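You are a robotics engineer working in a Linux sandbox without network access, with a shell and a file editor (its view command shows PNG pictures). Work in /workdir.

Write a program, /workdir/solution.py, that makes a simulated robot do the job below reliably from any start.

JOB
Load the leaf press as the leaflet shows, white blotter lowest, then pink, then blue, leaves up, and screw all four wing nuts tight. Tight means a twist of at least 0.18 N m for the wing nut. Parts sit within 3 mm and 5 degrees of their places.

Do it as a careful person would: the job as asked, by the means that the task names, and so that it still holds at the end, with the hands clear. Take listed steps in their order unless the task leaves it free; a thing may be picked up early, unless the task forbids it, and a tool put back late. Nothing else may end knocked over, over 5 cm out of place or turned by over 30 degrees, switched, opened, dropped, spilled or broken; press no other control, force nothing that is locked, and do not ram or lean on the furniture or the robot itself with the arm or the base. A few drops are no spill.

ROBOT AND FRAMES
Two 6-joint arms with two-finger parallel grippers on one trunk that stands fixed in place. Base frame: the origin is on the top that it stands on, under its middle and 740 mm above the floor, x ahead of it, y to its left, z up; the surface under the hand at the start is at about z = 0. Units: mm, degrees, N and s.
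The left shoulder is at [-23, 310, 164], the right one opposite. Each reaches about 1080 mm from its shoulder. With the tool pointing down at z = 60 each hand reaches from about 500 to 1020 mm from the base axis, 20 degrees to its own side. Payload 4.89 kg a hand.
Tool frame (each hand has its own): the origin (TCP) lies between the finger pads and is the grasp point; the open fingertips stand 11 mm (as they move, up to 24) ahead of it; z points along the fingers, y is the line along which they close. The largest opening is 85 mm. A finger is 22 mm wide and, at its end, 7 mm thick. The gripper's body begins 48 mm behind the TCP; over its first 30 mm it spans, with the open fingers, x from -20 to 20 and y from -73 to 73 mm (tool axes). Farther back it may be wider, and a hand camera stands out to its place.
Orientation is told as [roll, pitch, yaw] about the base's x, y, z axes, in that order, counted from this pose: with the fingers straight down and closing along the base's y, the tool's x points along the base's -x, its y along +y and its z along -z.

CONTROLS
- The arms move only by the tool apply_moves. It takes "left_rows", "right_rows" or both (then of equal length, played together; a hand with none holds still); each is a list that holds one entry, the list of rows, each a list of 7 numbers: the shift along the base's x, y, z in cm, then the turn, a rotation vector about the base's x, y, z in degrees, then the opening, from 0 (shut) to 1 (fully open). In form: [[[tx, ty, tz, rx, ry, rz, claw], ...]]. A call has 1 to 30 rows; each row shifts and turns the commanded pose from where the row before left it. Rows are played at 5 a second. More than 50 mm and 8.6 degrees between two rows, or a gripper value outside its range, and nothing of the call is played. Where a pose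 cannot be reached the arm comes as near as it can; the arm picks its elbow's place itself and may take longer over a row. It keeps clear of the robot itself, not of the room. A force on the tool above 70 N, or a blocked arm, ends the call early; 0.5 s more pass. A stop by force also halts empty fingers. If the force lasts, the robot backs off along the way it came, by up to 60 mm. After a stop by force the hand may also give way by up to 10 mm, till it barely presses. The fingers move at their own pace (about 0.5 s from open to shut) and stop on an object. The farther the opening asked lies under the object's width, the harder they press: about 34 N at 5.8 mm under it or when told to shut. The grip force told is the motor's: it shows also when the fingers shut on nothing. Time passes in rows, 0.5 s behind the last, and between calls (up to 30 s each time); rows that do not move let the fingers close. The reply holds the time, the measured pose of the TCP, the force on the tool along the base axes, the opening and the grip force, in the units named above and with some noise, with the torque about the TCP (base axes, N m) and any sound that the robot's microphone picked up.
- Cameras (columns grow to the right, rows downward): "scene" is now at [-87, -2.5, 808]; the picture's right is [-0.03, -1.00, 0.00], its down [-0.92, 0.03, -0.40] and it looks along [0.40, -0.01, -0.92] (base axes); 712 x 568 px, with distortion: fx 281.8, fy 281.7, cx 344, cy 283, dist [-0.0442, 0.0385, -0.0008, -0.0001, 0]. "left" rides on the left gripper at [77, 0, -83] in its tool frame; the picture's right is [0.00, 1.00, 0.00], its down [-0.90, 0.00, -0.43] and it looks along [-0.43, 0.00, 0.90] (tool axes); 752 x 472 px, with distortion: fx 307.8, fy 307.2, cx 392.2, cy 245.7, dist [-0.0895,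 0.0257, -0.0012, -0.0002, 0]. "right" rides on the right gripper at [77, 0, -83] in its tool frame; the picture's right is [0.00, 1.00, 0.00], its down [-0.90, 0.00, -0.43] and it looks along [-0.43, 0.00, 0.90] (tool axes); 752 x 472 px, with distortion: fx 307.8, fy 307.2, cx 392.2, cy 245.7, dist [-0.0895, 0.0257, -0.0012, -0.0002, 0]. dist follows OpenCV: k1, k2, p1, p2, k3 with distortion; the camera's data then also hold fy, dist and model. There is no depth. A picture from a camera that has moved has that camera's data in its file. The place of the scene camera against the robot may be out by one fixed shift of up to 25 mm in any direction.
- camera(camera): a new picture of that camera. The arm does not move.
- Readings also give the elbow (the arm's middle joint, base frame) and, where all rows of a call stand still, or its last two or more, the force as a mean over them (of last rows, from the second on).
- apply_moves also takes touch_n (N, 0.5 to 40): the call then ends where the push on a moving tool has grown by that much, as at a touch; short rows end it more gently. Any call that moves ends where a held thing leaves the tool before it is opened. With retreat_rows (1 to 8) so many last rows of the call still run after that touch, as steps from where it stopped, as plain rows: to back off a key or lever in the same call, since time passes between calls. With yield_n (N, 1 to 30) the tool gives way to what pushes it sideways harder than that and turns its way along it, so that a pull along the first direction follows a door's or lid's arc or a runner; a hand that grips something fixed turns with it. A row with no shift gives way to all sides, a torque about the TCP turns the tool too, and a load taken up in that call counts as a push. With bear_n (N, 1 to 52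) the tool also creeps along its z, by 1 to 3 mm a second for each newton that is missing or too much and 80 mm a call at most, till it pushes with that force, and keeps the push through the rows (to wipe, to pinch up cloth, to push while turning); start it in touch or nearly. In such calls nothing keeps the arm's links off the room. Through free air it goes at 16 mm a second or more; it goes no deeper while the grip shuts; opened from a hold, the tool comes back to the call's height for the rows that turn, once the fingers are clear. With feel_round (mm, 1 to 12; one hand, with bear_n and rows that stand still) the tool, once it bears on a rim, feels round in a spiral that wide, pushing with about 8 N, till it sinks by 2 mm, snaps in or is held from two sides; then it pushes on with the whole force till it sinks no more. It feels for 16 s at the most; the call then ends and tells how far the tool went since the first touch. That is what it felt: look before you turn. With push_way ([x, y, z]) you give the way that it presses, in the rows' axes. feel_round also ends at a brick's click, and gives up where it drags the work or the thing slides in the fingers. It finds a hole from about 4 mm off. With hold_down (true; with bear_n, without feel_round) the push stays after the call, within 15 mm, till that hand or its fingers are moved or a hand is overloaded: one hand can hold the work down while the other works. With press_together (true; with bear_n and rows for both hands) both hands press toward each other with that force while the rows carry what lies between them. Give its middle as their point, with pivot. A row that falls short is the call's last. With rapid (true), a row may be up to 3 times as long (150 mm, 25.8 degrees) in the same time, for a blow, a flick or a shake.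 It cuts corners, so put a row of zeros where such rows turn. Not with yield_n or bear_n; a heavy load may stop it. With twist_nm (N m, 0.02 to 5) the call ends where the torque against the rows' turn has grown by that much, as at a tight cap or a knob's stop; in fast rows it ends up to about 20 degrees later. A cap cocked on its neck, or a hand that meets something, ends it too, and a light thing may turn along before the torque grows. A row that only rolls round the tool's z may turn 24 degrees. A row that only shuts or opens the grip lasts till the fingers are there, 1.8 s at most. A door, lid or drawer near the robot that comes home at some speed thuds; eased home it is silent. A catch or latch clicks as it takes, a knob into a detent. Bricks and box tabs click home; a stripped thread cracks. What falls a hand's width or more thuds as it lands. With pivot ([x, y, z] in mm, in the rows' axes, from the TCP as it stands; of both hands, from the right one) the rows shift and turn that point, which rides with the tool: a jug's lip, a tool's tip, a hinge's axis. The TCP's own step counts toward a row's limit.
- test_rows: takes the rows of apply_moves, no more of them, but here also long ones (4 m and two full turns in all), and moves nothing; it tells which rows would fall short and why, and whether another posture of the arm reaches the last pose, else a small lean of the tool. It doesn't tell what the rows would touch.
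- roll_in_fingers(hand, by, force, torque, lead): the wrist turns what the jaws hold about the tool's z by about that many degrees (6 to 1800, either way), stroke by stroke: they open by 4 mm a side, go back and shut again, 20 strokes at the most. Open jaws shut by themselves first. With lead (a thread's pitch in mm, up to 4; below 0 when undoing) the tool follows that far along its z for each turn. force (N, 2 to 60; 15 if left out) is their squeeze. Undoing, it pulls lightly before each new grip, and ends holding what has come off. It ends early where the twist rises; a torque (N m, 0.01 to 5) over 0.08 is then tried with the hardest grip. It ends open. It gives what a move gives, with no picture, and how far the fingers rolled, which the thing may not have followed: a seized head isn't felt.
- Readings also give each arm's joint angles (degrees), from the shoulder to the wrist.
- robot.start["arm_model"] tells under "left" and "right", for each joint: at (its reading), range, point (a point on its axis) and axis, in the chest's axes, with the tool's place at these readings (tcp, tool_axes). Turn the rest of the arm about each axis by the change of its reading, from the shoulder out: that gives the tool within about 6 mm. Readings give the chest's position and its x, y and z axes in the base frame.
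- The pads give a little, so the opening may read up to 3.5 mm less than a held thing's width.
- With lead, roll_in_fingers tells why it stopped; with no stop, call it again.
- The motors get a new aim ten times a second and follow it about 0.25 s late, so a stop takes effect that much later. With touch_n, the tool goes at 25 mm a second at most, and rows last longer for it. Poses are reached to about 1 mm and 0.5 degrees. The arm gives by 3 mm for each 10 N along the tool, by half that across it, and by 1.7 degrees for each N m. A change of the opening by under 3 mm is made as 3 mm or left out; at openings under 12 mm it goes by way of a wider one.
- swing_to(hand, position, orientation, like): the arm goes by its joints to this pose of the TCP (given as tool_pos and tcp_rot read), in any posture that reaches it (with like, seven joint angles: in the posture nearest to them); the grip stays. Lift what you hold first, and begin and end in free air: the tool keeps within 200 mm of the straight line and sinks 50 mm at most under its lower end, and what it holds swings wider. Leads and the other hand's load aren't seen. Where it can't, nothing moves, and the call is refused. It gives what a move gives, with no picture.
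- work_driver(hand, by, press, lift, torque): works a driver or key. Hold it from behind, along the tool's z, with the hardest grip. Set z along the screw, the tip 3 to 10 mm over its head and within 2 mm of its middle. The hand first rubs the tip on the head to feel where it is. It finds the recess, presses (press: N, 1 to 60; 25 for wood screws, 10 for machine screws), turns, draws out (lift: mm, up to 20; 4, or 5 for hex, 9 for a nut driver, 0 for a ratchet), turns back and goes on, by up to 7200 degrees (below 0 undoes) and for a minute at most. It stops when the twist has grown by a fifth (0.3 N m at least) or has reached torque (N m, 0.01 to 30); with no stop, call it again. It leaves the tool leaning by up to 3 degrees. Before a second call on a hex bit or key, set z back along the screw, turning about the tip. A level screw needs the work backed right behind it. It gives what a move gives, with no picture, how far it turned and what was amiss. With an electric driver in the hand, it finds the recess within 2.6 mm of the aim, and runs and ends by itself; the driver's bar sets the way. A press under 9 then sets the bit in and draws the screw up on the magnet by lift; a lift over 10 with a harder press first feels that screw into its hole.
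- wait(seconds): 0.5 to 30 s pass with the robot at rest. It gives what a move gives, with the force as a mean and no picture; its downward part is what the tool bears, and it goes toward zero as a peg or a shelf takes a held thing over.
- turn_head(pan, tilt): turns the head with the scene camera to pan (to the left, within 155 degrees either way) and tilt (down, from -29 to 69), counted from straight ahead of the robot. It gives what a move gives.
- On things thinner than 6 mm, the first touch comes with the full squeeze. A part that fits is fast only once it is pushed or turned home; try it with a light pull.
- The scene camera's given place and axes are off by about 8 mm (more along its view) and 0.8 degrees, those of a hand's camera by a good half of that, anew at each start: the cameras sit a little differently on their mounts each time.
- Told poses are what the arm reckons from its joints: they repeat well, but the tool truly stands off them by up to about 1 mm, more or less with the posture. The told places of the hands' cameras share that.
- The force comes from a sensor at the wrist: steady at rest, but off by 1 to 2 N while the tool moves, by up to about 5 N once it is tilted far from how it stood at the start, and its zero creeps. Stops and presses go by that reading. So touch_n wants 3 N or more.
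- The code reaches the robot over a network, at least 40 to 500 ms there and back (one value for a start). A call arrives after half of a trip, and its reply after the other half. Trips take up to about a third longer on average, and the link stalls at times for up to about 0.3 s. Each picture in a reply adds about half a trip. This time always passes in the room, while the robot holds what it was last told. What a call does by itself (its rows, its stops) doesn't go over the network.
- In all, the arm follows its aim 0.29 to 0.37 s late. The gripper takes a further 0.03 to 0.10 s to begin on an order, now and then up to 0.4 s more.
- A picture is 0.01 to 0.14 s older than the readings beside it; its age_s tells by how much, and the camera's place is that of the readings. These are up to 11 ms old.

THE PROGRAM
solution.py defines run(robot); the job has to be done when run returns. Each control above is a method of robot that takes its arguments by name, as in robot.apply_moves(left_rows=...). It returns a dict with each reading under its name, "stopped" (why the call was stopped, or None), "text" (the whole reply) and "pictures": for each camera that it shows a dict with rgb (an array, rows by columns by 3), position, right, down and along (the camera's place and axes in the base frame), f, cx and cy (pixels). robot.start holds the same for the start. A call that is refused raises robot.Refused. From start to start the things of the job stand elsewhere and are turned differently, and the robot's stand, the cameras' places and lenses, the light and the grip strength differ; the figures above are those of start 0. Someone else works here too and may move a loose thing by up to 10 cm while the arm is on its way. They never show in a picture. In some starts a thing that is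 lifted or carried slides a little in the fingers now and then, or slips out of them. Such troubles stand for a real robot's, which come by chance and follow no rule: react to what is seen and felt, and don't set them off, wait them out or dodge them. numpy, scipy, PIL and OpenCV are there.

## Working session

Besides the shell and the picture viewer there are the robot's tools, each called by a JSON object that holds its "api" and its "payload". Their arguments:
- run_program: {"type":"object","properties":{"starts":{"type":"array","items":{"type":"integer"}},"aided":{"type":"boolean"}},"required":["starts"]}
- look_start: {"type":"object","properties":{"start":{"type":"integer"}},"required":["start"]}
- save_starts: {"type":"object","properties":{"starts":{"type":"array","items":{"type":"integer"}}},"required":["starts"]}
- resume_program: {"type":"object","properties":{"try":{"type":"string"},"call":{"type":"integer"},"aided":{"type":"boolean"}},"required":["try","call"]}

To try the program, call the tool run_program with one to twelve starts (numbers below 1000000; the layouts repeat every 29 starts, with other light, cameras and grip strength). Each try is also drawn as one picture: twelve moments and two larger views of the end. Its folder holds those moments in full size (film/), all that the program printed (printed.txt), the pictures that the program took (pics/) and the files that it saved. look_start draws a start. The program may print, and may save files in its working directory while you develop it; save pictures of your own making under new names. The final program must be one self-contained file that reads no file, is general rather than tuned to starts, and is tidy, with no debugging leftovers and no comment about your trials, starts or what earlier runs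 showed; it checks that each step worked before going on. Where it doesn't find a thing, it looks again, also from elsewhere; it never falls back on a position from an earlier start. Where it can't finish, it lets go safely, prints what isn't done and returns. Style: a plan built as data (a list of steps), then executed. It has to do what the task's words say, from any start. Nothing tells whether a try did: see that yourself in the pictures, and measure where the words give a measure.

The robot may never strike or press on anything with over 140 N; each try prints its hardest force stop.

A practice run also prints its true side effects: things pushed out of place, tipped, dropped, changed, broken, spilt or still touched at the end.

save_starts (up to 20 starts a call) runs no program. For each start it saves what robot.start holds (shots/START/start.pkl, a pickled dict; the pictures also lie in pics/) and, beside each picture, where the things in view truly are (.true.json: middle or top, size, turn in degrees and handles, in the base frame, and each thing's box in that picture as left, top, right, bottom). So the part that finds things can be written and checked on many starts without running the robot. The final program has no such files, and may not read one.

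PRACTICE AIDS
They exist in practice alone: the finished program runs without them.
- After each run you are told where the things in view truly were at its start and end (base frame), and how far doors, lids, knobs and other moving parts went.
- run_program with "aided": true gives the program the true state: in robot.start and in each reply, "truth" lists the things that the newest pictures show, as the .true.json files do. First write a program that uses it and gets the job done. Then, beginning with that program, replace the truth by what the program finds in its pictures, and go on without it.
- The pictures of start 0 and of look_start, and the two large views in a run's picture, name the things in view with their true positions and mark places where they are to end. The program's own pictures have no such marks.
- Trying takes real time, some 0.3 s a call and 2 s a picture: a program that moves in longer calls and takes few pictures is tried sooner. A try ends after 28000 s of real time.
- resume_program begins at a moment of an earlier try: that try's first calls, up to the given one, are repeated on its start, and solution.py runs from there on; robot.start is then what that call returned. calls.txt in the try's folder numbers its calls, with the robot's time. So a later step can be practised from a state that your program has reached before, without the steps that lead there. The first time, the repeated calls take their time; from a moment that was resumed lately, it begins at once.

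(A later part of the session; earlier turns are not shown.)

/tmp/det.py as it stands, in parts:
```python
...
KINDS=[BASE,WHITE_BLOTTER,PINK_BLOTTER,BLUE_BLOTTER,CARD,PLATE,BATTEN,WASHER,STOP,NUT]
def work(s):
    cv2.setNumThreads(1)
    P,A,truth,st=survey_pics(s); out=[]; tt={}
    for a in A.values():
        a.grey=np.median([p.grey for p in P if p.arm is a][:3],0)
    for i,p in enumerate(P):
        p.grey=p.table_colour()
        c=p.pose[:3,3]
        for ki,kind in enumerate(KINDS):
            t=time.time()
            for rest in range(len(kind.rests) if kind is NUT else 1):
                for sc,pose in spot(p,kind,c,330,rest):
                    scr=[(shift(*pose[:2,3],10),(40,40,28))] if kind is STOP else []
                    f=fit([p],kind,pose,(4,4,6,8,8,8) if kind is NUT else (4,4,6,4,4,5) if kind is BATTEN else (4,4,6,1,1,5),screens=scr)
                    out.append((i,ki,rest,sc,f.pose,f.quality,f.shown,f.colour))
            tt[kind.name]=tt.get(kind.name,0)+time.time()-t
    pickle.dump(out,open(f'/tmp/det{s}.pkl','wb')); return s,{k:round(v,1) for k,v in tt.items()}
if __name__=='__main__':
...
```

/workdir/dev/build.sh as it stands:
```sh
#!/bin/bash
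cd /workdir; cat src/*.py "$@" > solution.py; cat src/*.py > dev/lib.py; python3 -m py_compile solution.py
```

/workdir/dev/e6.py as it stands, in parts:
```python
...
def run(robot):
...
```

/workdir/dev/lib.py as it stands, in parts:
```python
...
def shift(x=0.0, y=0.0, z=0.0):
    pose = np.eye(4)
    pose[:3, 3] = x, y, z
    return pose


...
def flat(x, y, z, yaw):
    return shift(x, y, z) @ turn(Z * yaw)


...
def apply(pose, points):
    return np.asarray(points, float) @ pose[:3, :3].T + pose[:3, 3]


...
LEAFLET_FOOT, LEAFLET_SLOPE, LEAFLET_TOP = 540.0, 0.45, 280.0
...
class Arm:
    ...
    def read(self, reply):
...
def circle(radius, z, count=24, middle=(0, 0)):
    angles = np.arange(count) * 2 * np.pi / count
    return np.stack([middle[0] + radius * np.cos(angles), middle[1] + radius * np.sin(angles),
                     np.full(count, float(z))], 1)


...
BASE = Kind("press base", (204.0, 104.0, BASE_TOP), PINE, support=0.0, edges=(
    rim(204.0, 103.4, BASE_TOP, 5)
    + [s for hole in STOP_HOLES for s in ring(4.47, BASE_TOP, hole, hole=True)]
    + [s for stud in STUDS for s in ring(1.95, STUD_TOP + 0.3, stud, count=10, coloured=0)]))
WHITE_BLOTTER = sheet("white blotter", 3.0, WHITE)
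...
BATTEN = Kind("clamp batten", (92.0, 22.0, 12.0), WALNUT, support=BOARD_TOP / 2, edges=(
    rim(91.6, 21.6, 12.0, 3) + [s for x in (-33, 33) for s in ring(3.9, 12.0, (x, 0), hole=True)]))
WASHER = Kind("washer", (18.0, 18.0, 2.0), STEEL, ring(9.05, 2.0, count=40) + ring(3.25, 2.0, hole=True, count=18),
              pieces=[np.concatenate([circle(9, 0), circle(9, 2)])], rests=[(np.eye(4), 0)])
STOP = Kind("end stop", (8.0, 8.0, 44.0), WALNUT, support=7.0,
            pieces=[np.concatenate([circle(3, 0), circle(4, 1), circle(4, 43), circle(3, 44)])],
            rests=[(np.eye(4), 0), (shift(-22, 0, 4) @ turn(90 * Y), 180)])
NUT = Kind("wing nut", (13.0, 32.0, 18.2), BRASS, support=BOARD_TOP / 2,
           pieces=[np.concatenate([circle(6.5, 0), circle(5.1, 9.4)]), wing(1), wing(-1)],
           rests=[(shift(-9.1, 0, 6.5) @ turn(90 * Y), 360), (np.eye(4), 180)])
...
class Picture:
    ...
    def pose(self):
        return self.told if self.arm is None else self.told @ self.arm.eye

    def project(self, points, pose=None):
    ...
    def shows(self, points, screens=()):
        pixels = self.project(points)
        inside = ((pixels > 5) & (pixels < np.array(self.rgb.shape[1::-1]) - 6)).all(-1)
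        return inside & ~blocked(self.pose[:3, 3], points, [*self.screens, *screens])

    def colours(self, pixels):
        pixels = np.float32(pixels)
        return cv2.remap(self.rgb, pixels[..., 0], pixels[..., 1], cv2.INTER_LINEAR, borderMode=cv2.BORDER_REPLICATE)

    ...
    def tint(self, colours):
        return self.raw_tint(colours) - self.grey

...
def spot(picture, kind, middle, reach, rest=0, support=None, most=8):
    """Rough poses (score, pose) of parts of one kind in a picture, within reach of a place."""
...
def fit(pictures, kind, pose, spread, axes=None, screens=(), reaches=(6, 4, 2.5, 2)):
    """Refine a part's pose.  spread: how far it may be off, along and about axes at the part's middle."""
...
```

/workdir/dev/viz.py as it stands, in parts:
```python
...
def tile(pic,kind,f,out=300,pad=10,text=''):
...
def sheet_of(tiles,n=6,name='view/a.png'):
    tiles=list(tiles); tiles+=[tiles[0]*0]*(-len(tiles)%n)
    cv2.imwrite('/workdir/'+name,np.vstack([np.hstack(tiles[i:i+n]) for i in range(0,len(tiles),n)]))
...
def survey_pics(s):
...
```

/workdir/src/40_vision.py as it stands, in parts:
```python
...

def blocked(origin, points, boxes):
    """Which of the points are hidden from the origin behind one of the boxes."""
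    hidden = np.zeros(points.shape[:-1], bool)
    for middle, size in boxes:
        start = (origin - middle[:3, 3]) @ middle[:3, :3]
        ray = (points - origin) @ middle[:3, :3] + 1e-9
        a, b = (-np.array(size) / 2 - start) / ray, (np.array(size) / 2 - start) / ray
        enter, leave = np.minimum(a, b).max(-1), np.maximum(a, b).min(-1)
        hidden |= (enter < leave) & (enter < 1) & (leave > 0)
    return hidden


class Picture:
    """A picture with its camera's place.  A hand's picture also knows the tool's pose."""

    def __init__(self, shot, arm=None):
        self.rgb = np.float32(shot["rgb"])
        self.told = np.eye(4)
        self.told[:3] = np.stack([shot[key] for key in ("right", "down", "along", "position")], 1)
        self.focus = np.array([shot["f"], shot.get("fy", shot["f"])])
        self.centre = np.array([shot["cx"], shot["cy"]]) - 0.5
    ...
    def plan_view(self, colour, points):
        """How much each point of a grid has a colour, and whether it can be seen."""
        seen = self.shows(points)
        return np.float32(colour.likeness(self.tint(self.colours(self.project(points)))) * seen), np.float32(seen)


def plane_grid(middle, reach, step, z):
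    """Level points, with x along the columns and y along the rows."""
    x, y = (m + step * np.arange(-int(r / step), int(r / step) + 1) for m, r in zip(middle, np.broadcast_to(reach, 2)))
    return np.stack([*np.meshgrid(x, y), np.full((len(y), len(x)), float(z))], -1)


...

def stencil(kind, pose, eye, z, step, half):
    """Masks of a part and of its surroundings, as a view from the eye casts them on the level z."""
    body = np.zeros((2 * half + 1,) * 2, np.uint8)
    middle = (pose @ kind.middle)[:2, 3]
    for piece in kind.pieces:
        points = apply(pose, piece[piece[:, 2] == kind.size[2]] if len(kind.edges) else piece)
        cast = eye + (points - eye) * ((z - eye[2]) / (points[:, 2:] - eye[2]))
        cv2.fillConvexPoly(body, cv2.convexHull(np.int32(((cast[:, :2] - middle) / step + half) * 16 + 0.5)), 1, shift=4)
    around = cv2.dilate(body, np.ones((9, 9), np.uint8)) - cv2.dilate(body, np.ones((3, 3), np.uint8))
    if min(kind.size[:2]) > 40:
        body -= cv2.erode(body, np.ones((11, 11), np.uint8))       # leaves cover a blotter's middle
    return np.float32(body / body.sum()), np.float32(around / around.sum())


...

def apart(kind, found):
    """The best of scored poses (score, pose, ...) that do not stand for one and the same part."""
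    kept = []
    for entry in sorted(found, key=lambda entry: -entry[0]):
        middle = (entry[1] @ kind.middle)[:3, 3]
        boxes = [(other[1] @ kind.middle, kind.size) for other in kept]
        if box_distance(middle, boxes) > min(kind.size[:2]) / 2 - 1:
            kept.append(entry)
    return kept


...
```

```bash
cd /workdir && cat > /tmp/a.py <<'E'
import sys; sys.path.insert(0,'/workdir/dev')
from viz import *
import cProfile,pstats
cv2.setNumThreads(1)
P,A,truth,st=survey_pics(0)
p=P[2]
def f():
    for kind in (BASE,WHITE_BLOTTER,BATTEN,NUT,STOP): spot(p,kind,p.pose[:3,3],330)
cProfile.run('f()','/tmp/prof'); pstats.Stats('/tmp/prof').sort_stats('tottime').print_stats(8)
E
export OMP_NUM_THREADS=1 OPENBLAS_NUM_THREADS=1; python3 /tmp/a.py | tail -16 | cut -c1-150
```

```text
         49652 function calls in 4.720 seconds

   Ordered by: internal time
   List reduced from 136 to 8 due to restriction <8>

   ncalls  tottime  percall  cumtime  percall filename:lineno(function)
     2832    3.189    0.001    3.189    0.001 {matchTemplate}
     2122    0.658    0.000    0.658    0.000 {method 'reduce' of 'numpy.ufunc' objects}
       42    0.262    0.006    0.872    0.021 /workdir/dev/lib.py:582(blocked)
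       84    0.123    0.001    0.131    0.002 /workdir/dev/lib.py:613(project)
      708    0.079    0.000    3.518    0.005 /workdir/dev/lib.py:702(best_at)
      708    0.075    0.000    0.173    0.000 /workdir/dev/lib.py:668(stencil)
       42    0.038    0.001    0.063    0.001 /workdir/dev/lib.py:473(likeness)
      708    0.035    0.000    0.037    0.000 /workdir/dev/lib.py:33(turn)
```

```bash
cd /workdir && python3 - <<'E'
import re
s=open('src/40_vision.py').read()
a=s.index('def blocked'); b=s.index('class Picture')
s=s[:a]+'''def blocked(origin, points, boxes):
    """Which of the points are hidden from the origin behind one of the boxes."""
    rays = (points - origin).reshape(-1, 3).T
    hidden = np.zeros(rays.shape[1], bool)
    for middle, size in boxes:
        start, half = (origin - middle[:3, 3]) @ middle[:3, :3], np.array(size) / 2
        slowness = 1 / (middle[:3, :3].T @ rays + 1e-9)
        a, b = (-half - start)[:, None] * slowness, (half - start)[:, None] * slowness
        enter, leave = np.minimum(a, b).max(0), np.maximum(a, b).min(0)
        hidden |= (enter < leave) & (enter < 1) & (leave > 0)
    return hidden.reshape(points.shape[:-1])


'''+s[b:]
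a=s.index('def stencil'); b=s.index('def apart')
s=s[:a]+'''def stencil(kind, pose, eye, z, cells):
    """Masks of a part and of its surroundings, as a view from the eye casts them on the level z."""
    step, half, band = np.linalg.norm(kind.size) / cells, int(0.7 * cells), cells // 18
    body = np.zeros((2 * half + 1,) * 2, np.uint8)
    middle = (pose @ kind.middle)[:2, 3]
    for piece in kind.pieces:
        points = apply(pose, piece[piece[:, 2] == kind.size[2]] if len(kind.edges) else piece)
        cast = eye + (points - eye) * ((z - eye[2]) / (points[:, 2:] - eye[2]))
        hull = cv2.convexHull(np.int32(((cast[:, :2] - middle) / step + half) * 16 + 0.5))
        cv2.fillConvexPoly(body, hull, 1, shift=4)
    kernel = np.ones((2 * band + 1,) * 2, np.uint8)
    around = cv2.dilate(body, kernel) - body
    if min(kind.size[:2]) > 40:
        body -= cv2.erode(body, kernel)         # leaves cover a blotter's middle
    return np.float32(body / body.sum()), np.float32(around / around.sum())


def match(picture, kind, attitude, place, yaws, cells, slack):
    """The best (score, yaw, place) of a part near a place, on a grid of so many cells to its length."""
    step = np.linalg.norm(kind.size) / cells
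    like, seen = picture.plan_view(kind.colour, plane_grid(place[:2], (int(0.7 * cells) + slack + 0.5) * step,
                                                           step, place[2]))
    trials = []
    for yaw in yaws:
        masks = stencil(kind, flat(place[0], place[1], 0, yaw) @ attitude, picture.pose[:3, 3], place[2], cells)
        body, around = (cv2.matchTemplate(like, mask, cv2.TM_CCORR) for mask in masks)
        if not seen.all():
            body /= np.maximum(cv2.matchTemplate(seen, masks[0], cv2.TM_CCORR), 0.7)
            around /= np.maximum(cv2.matchTemplate(seen, masks[1], cv2.TM_CCORR), 0.3)
        _, score, _, at = cv2.minMaxLoc(body - 0.7 * around)
        trials.append((score, yaw, place + np.array([at[0] - slack, at[1] - slack, 0]) * step))
    return max(trials, key=lambda trial: trial[0])


def spot(picture, kind, middle, reach, rest=0, support=None, most=10):
    """Rough poses (score, pose) of parts of one kind in a picture, within reach of a place."""
    attitude, period = kind.rests[rest]
    attitude = shift(z=kind.support if support is None else support) @ attitude
    z = (attitude @ kind.middle)[2, 3] + (kind.size[2] / 2 if len(kind.edges) else 0)
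    width = min(max(kind.size[1], 10), 60)
    step = max(width / 10, 1.5)
    grid = plane_grid(middle[:2], reach, step, z)
    blurred = cv2.GaussianBlur(picture.plan_view(kind.colour, grid)[0], (0, 0), 0.35 * width / step)
    blurred -= 0.7 * cv2.GaussianBlur(blurred, (0, 0), 0.9 * width / step)
    peaks = np.argwhere((blurred == ndimage.maximum_filter(blurred, int(1.2 * width / step) | 1)) & (blurred > 0.09)
                        & (grid[..., 0] < LEAFLET_FOOT))
    found = []
    for at in sorted(map(tuple, peaks), key=lambda at: -blurred[at])[:most]:
        score, yaw, place = match(picture, kind, attitude, grid[at], range(0, period or 1, 12), 36, 15)
        if score > 0.2:
            yaws = yaw + np.arange(-6, 7, 2) if period else [0]
            score, yaw, place = match(picture, kind, attitude, place, yaws, 72, 5)
        if score > 0.25:
            found.append((score, flat(place[0], place[1], 0, yaw) @ attitude))
    return apart(kind, found)


'''+s[b:]
open('src/40_vision.py','w').write(s)
E
dev/build.sh; export OMP_NUM_THREADS=1 OPENBLAS_NUM_THREADS=1; python3 /tmp/a.py | tail -16 | cut -c1-150 | head -9; time python3 /tmp/det.py $(seq 0 28) | tail -2
```

```text
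         66842 function calls in 2.494 seconds

   Ordered by: internal time
   List reduced from 133 to 8 due to restriction <8>

   ncalls  tottime  percall  cumtime  percall filename:lineno(function)
     2572    1.677    0.001    1.677    0.001 {matchTemplate}
       85    0.158    0.002    0.182    0.002 /workdir/dev/lib.py:582(blocked)
      170    0.144    0.001    0.152    0.001 /workdir/dev/lib.py:614(project)
(27, {'press base': 1.8, 'white blotter': 6.1, 'pink blotter': 0.6, 'blue blotter': 0.8, 'drying card': 1.9, 'pressing plate': 0.7, 'clamp batten': 5.1, 'washer': 3.1, 'end stop': 2.7, 'wing nut': 9.0})
(28, {'press base': 2.1, 'white blotter': 4.3, 'pink blotter': 0.5, 'blue blotter': 0.5, 'drying card': 1.5, 'pressing plate': 0.5, 'clamp batten': 3.7, 'washer': 2.3, 'end stop': 2.0, 'wing nut': 6.8})
real	7m55.660s
user	15m18.265s
sys	0m10.167s
```

```bash
cd /workdir && cat > /tmp/ev.py <<'E'
import sys; sys.path.insert(0,'/workdir/dev'); sys.path.insert(0,'/tmp')
from viz import *
from det import KINDS
N=[1,1,1,1,3,1,2,4,2,4]
def score(e):
    i,ki,rest,sc,pose,q,sh,c=e
    return q*min(1,sh/.75)*min(1,c/.6)*min(1,sc/.6)
for s in range(29):
    out=pickle.load(open(f'/tmp/det{s}.pkl','rb')); line=f'{s:2d} '
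    for ki,kind in enumerate(KINDS):
        K=apart(kind,[(score(e),e[4],e) for e in out if e[1]==ki and (e[4]@kind.middle)[0,3]<520])
        sc=[k[0] for k in K]+[0]*5
        line+=f'{kind.name[:2]}{kind.name.split()[-1][:2]} {sc[N[ki]-1]:.2f}/{sc[N[ki]]:.2f}'+('! ' if sc[N[ki]-1]-sc[N[ki]]<.2 else '  ')
    print(line.replace('0.','.'))
E
python3 /tmp/ev.py
```

```text
 0 prba .99/.33  whbl 1.00/.48  pibl 1.00/.00  blbl 1.00/.00  drca 1.00/.00  prpl 1.00/.00  clba .94/.33  wawa .43/.43! enst .57/.55! winu .82/.52  
 1 prba .99/.22  whbl 1.00/.66  pibl 1.00/.00  blbl 1.00/.23  drca 1.00/.39  prpl 1.00/.00  clba 1.00/.71  wawa .44/.43! enst .56/.56! winu .89/.67  
 2 prba 1.00/.17  whbl .97/.45  pibl 1.00/.00  blbl 1.00/.07  drca 1.00/.41  prpl 1.00/.00  clba .98/.32  wawa .37/.34! enst .52/.52! winu .81/.34  
 3 prba .98/.23  whbl 1.00/.59  pibl 1.00/.00  blbl 1.00/.22  drca 1.00/.40  prpl 1.00/.00  clba .91/.57  wawa .49/.47! enst .57/.51! winu .95/.66  
 4 prba 1.00/.14  whbl 1.00/.83! pibl 1.00/.00  blbl 1.00/.21  drca 1.00/.33  prpl 1.00/.00  clba 1.00/.59  wawa .33/.32! enst .57/.56! winu .94/.58  
 5 prba .99/.14  whbl 1.00/.50  pibl 1.00/.00  blbl 1.00/.12  drca 1.00/.18  prpl 1.00/.00  clba .51/.45! wawa .39/.34! enst .57/.52! winu .93/.43  
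 6 prba 1.00/.28  whbl 1.00/.60  pibl 1.00/.00  blbl 1.00/.12  drca .99/.31  prpl 1.00/.00  clba .88/.47  wawa .36/.34! enst .57/.54! winu .91/.60  
 7 prba .98/.18  whbl .85/.63  pibl 1.00/.00  blbl 1.00/.10  drca .99/.35  prpl 1.00/.00  clba .98/.64  wawa .37/.37! enst .54/.52! winu .94/.57  
 8 prba .99/.14  whbl .92/.52  pibl 1.00/.00  blbl 1.00/.00  drca 1.00/.15  prpl 1.00/.00  clba .99/.61  wawa .31/.31! enst .53/.51! winu .89/.63  
 9 prba 1.00/.34  whbl .88/.46  pibl 1.00/.00  blbl 1.00/.32  drca 1.00/.00  prpl 1.00/.00  clba .98/.22  wawa .44/.42! enst .62/.61! winu .91/.49  
10 prba 1.00/.09  whbl 1.00/.50  pibl 1.00/.00  blbl 1.00/.11  drca 1.00/.00  prpl 1.00/.00  clba .97/.59  wawa .38/.38! enst .53/.49! winu .95/.65  
11 prba .99/.18  whbl .97/.55  pibl 1.00/.00  blbl 1.00/.21  drca 1.00/.00  prpl 1.00/.00  clba .94/.55  wawa .50/.46! enst .56/.55! winu .92/.58  
12 prba .99/.17  whbl 1.00/.56  pibl 1.00/.00  blbl 1.00/.15  drca 1.00/.28  prpl .99/.00  clba .98/.48  wawa .39/.38! enst .53/.50! winu .97/.51  
13 prba .99/.16  whbl 1.00/.71  pibl 1.00/.00  blbl 1.00/.21  drca 1.00/.28  prpl 1.00/.00  clba .91/.61  wawa .42/.41! enst .53/.51! winu .97/.88! 
14 prba 1.00/.16  whbl 1.00/.49  pibl 1.00/.00  blbl 1.00/.25  drca 1.00/.29  prpl 1.00/.00  clba .96/.49  wawa .42/.40! enst .49/.46! winu .88/.61  
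15 prba 1.00/.11  whbl 1.00/.50  pibl 1.00/.00  blbl 1.00/.00  drca .99/.36  prpl 1.00/.09  clba .86/.82! wawa .37/.36! enst .53/.51! winu .68/.60! 
16 prba .99/.10  whbl 1.00/.58  pibl 1.00/.00  blbl 1.00/.15  drca 1.00/.22  prpl 1.00/.00  clba .97/.56  wawa .35/.35! enst .57/.57! winu .90/.62  
17 prba 1.00/.00  whbl 1.00/.46  pibl 1.00/.00  blbl 1.00/.00  drca 1.00/.37  prpl 1.00/.00  clba .62/.39  wawa .39/.39! enst .69/.60! winu .89/.56  
18 prba .99/.00  whbl 1.00/.49  pibl 1.00/.00  blbl 1.00/.16  drca 1.00/.15  prpl 1.00/.00  clba .94/.52  wawa .36/.36! enst .54/.50! winu .95/.66  
19 prba .98/.25  whbl 1.00/.46  pibl 1.00/.00  blbl 1.00/.17  drca .99/.08  prpl 1.00/.00  clba .91/.73! wawa .41/.40! enst .53/.51! winu .92/.69  
20 prba .99/.17  whbl 1.00/.55  pibl 1.00/.00  blbl 1.00/.00  drca 1.00/.28  prpl 1.00/.00  clba 1.00/.90! wawa .39/.39! enst .57/.56! winu .92/.55  
21 prba .99/.23  whbl 1.00/.57  pibl 1.00/.00  blbl 1.00/.15  drca .95/.09  prpl 1.00/.00  clba .95/.72  wawa .37/.37! enst .53/.50! winu .97/.66  
22 prba .99/.17  whbl 1.00/.49  pibl 1.00/.00  blbl 1.00/.18  drca .99/.20  prpl 1.00/.00  clba 1.00/.64  wawa .38/.37! enst .59/.54! winu .94/.53  
23 prba .99/.27  whbl 1.00/.53  pibl 1.00/.00  blbl 1.00/.00  drca 1.00/.14  prpl 1.00/.00  clba .99/.44  wawa .46/.46! enst .53/.53! winu .94/.45  
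24 prba .99/.25  whbl 1.00/.76  pibl 1.00/.00  blbl 1.00/.21  drca 1.00/.33  prpl 1.00/.00  clba .99/.65  wawa .35/.34! enst .61/.60! winu .95/.53  
25 prba 1.00/.21  whbl 1.00/.49  pibl 1.00/.00  blbl 1.00/.12  drca .92/.25  prpl 1.00/.00  clba .99/.48  wawa .41/.40! enst .62/.59! winu .95/.71  
26 prba .99/.17  whbl 1.00/.79  pibl 1.00/.00  blbl 1.00/.25  drca 1.00/.37  prpl 1.00/.00  clba .99/.69  wawa .40/.39! enst .65/.63! winu .97/.91! 
27 prba 1.00/.00  whbl 1.00/.51  pibl 1.00/.00  blbl 1.00/.04  drca 1.00/.15  prpl 1.00/.00  clba .75/.54  wawa .47/.42! enst .58/.57! winu .72/.64! 
28 prba .99/.27  whbl 1.00/.48  pibl 1.00/.00  blbl 1.00/.15  drca 1.00/.00  prpl 1.00/.33  clba .98/.54  wawa .35/.34! enst .51/.50! winu .78/.59! 
```

```bash
cd /workdir && cat > /tmp/a.py <<'E'
import sys; sys.path.insert(0,'/workdir/dev'); sys.path.insert(0,'/tmp')
from viz import *
from det import KINDS
TR=pickle.load(open('dev/truth.pkl','rb'))
for ki,nm in ((7,'washer'),(8,'end stop'),(6,'batten')):
    tp=[];fp=[]
    for s in range(29):
        T=np.array([t['centre'][:2] for t in TR[s][1] if nm in t['name']])
        if len(T)<(4 if ki==7 else 2): continue
        for e in pickle.load(open(f'/tmp/det{s}.pkl','rb')):
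            if e[1]==ki:
                d=np.linalg.norm(T-e[4][:2,3],axis=1).min()
                (tp if d<9 else fp).append((e[3],*e[5:],s,e[0],*e[4][:3,3]))
    for l,a in(('tp',tp),('fp',fp)):
        a=np.array(a); print(nm,l,len(a),[np.percentile(a[:,i],[5,25,50,75,95,99]).round(2).tolist() for i in (0,1,3)])
    a=np.array(fp); print(a[np.argsort(-a[:,0]*a[:,1])][:6])
P,A,truth,st=survey_pics(4); T=[]
for t in truth:
    if 'washer' in t['name'] or 'stop' in t['name']:
        kind=WASHER if 'washer' in t['name'] else STOP
        for i in (7,8,9):
            p=P[i]; pose=flat(*t['centre'][:2],t['foot_top_z'][0],0)
            if p.shows(pose[None,:3,3])[0]:
                f=fit([p],kind,pose,(4,4,4,1,1,1),reaches=(8,6,4,2.5,2)); T.append(tile(p,kind,f,200,pad=14))
                if kind is WASHER: print(p.tint(p.colours(p.project(apply(f.pose,circle(6,2))[None]))).mean((0,1)),end=' ')
sheet_of(T,8)
E
python3 /tmp/a.py
```

```text
Traceback (most recent call last):
  File "/tmp/a.py", line 15, in <module>
    a=np.array(a); print(nm,l,len(a),[np.percentile(a[:,i],[5,25,50,75,95,99]).round(2).tolist() for i in (0,1,3)])
                                                    ~^^^^^
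IndexError: too many indices for array: array is 1-dimensional, but 2 were indexed
```

View /workdir/view/a.png

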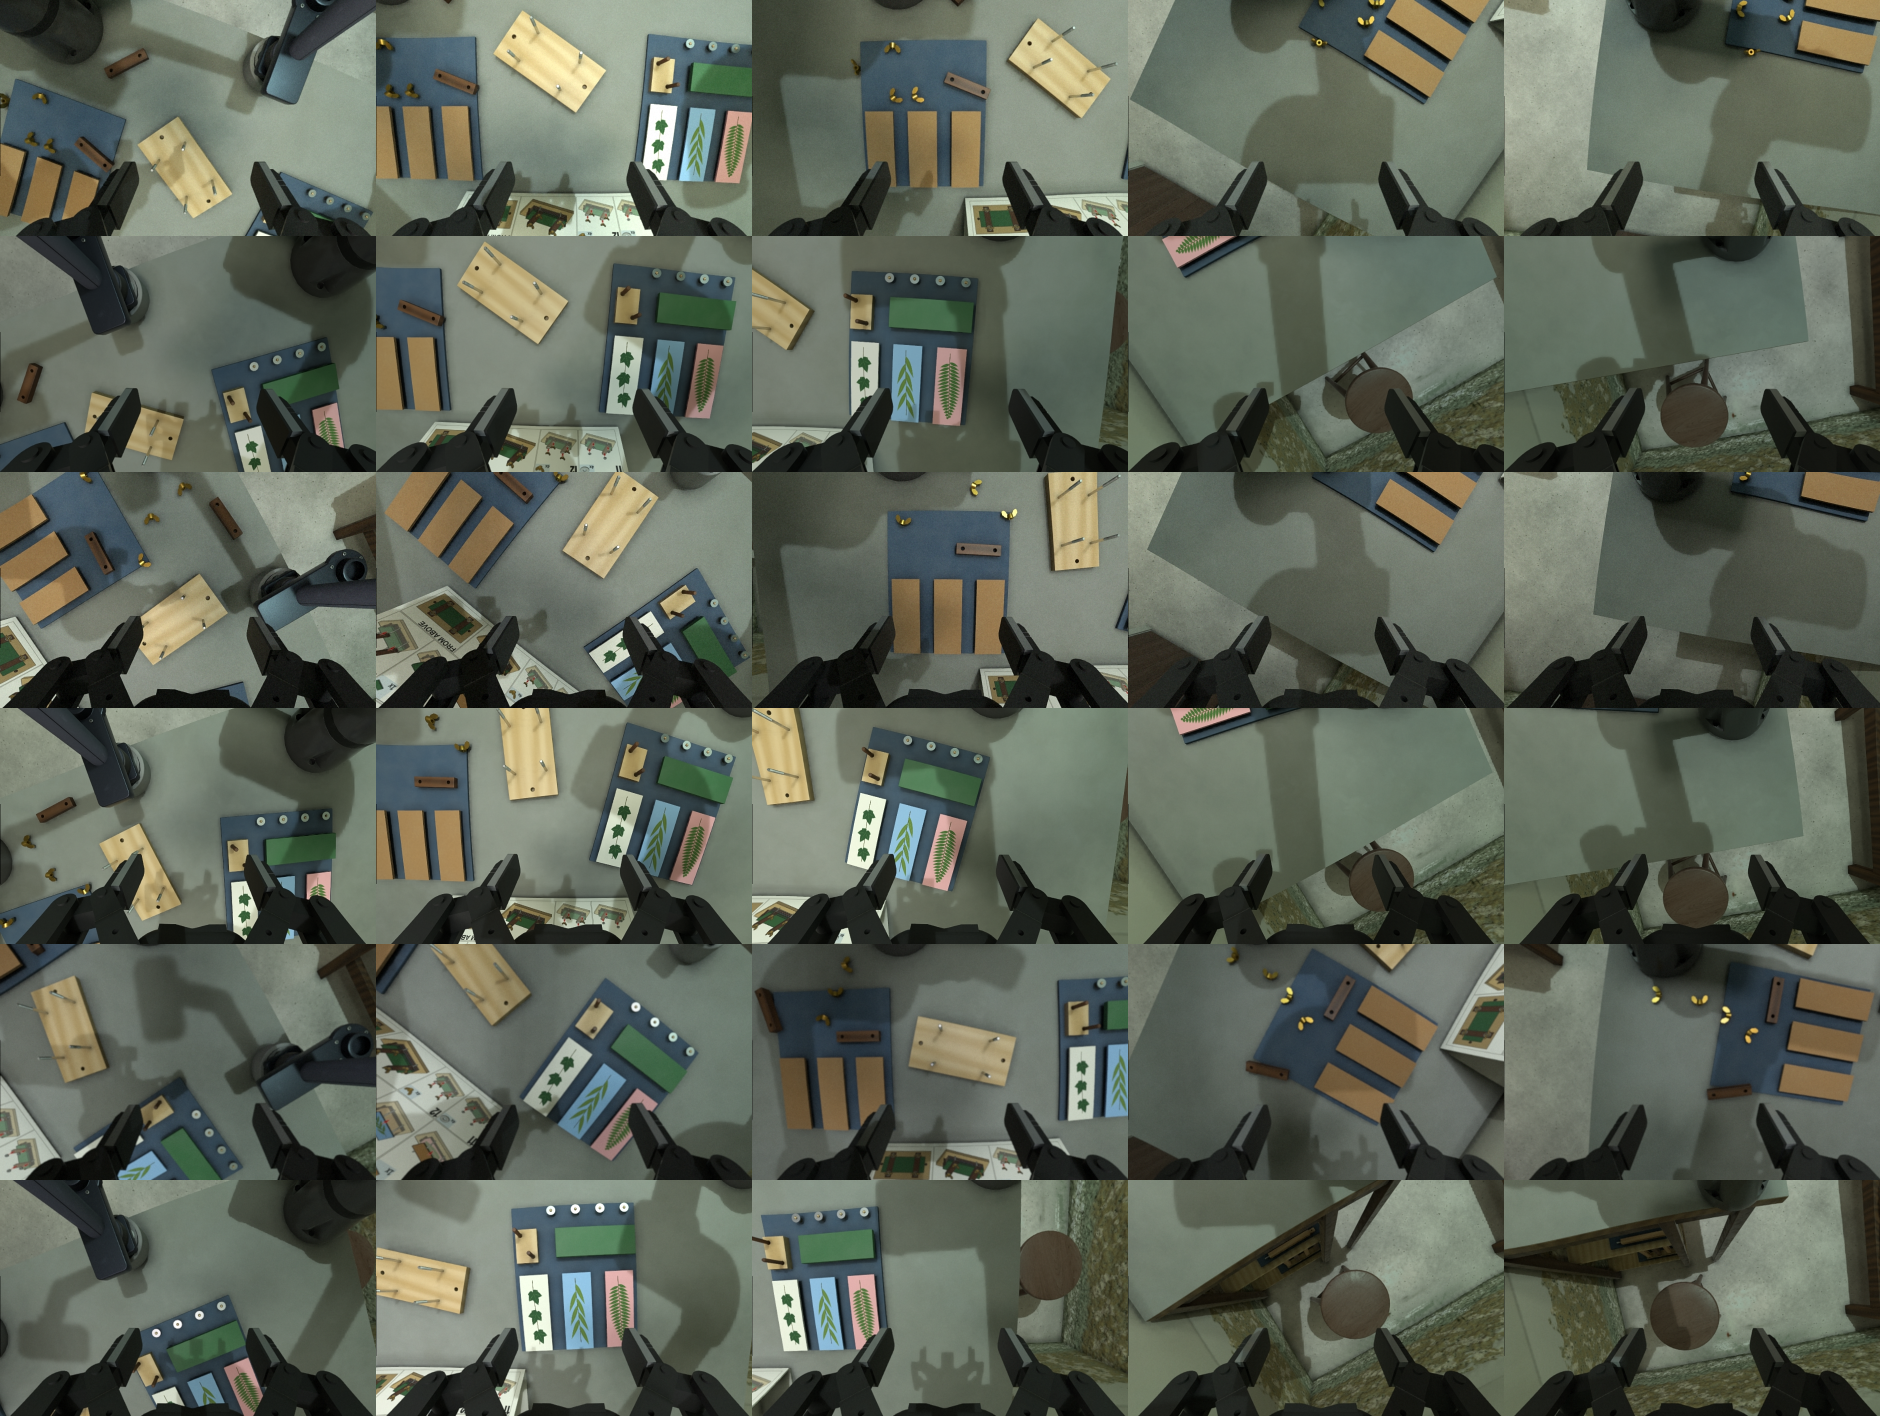

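```bash
cd /workdir && cat > /tmp/a.py <<'E'
import sys; sys.path.insert(0,'/workdir/dev'); sys.path.insert(0,'/tmp')
from viz import *
T=[]
for s in (4,11,17):
  P,A,truth,st=survey_pics(s)
  n=0
  for t in truth:
    if 'washer' in t['name'] or 'stop' in t['name']:
        kind=WASHER if 'washer' in t['name'] else STOP
        pose=flat(*t['centre'][:2],t['foot_top_z'][0],0)
        ps=sorted([p for p in P if p.shows(pose[None,:3,3])[0]],key=lambda p:np.linalg.norm(p.pose[:3,3]-pose[:3,3]))[:2]
        for p in ps if kind is STOP or (n:=n+1)%2 else []:
                scr=[(shift(*pose[:2,3],10),(40,40,28))] if kind is STOP else []
                f=fit([p],kind,pose,(4,4,4,1,1,1),reaches=(9,6,4,2.5,2),screens=scr); T.append(tile(p,kind,f,200,pad=12))
                pts=circle(6,2) if kind is WASHER else np.array([[0,0,z] for z in (25,30,35,40,44.)])
                print(kind.name[0],p.tint(p.colours(p.project(apply(f.pose,pts)[None]))).mean((0,1)),end=' ')
sheet_of(T,8)
E
python3 /tmp/a.py
```

```text
e [ 0.25 -0.19 -1.  ] e [ 0.31 -0.29 -1.37] e [ 0.3  -0.23 -0.79] e [ 0.21 -0.26  0.15] w [0.06 0.07 0.47] w [0.12 0.08 0.57] w [0.12 0.1  0.51] w [0.02 0.07 0.49] e [ 0.08 -0.11 -1.34] e [ 0.32 -0.25 -1.11] e [ 0.3  -0.24 -0.76] e [ 0.39 -0.33 -0.96] w [-0.11  0.01 -0.05] w [-0.09  0.   -0.69] w [-0.07  0.05  0.14] w [-0.03 -0.    0.21] e [ 0.17 -0.06 -0.51] e [ 0.22 -0.12 -0.82] e [ 0.31 -0.24 -0.73] e [ 0.16 -0.24 -0.09] w [0.03 0.05 0.45] w [0.04 0.08 0.49] w [0.09 0.1  0.76] w [0.06 0.08 0.49] 
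```

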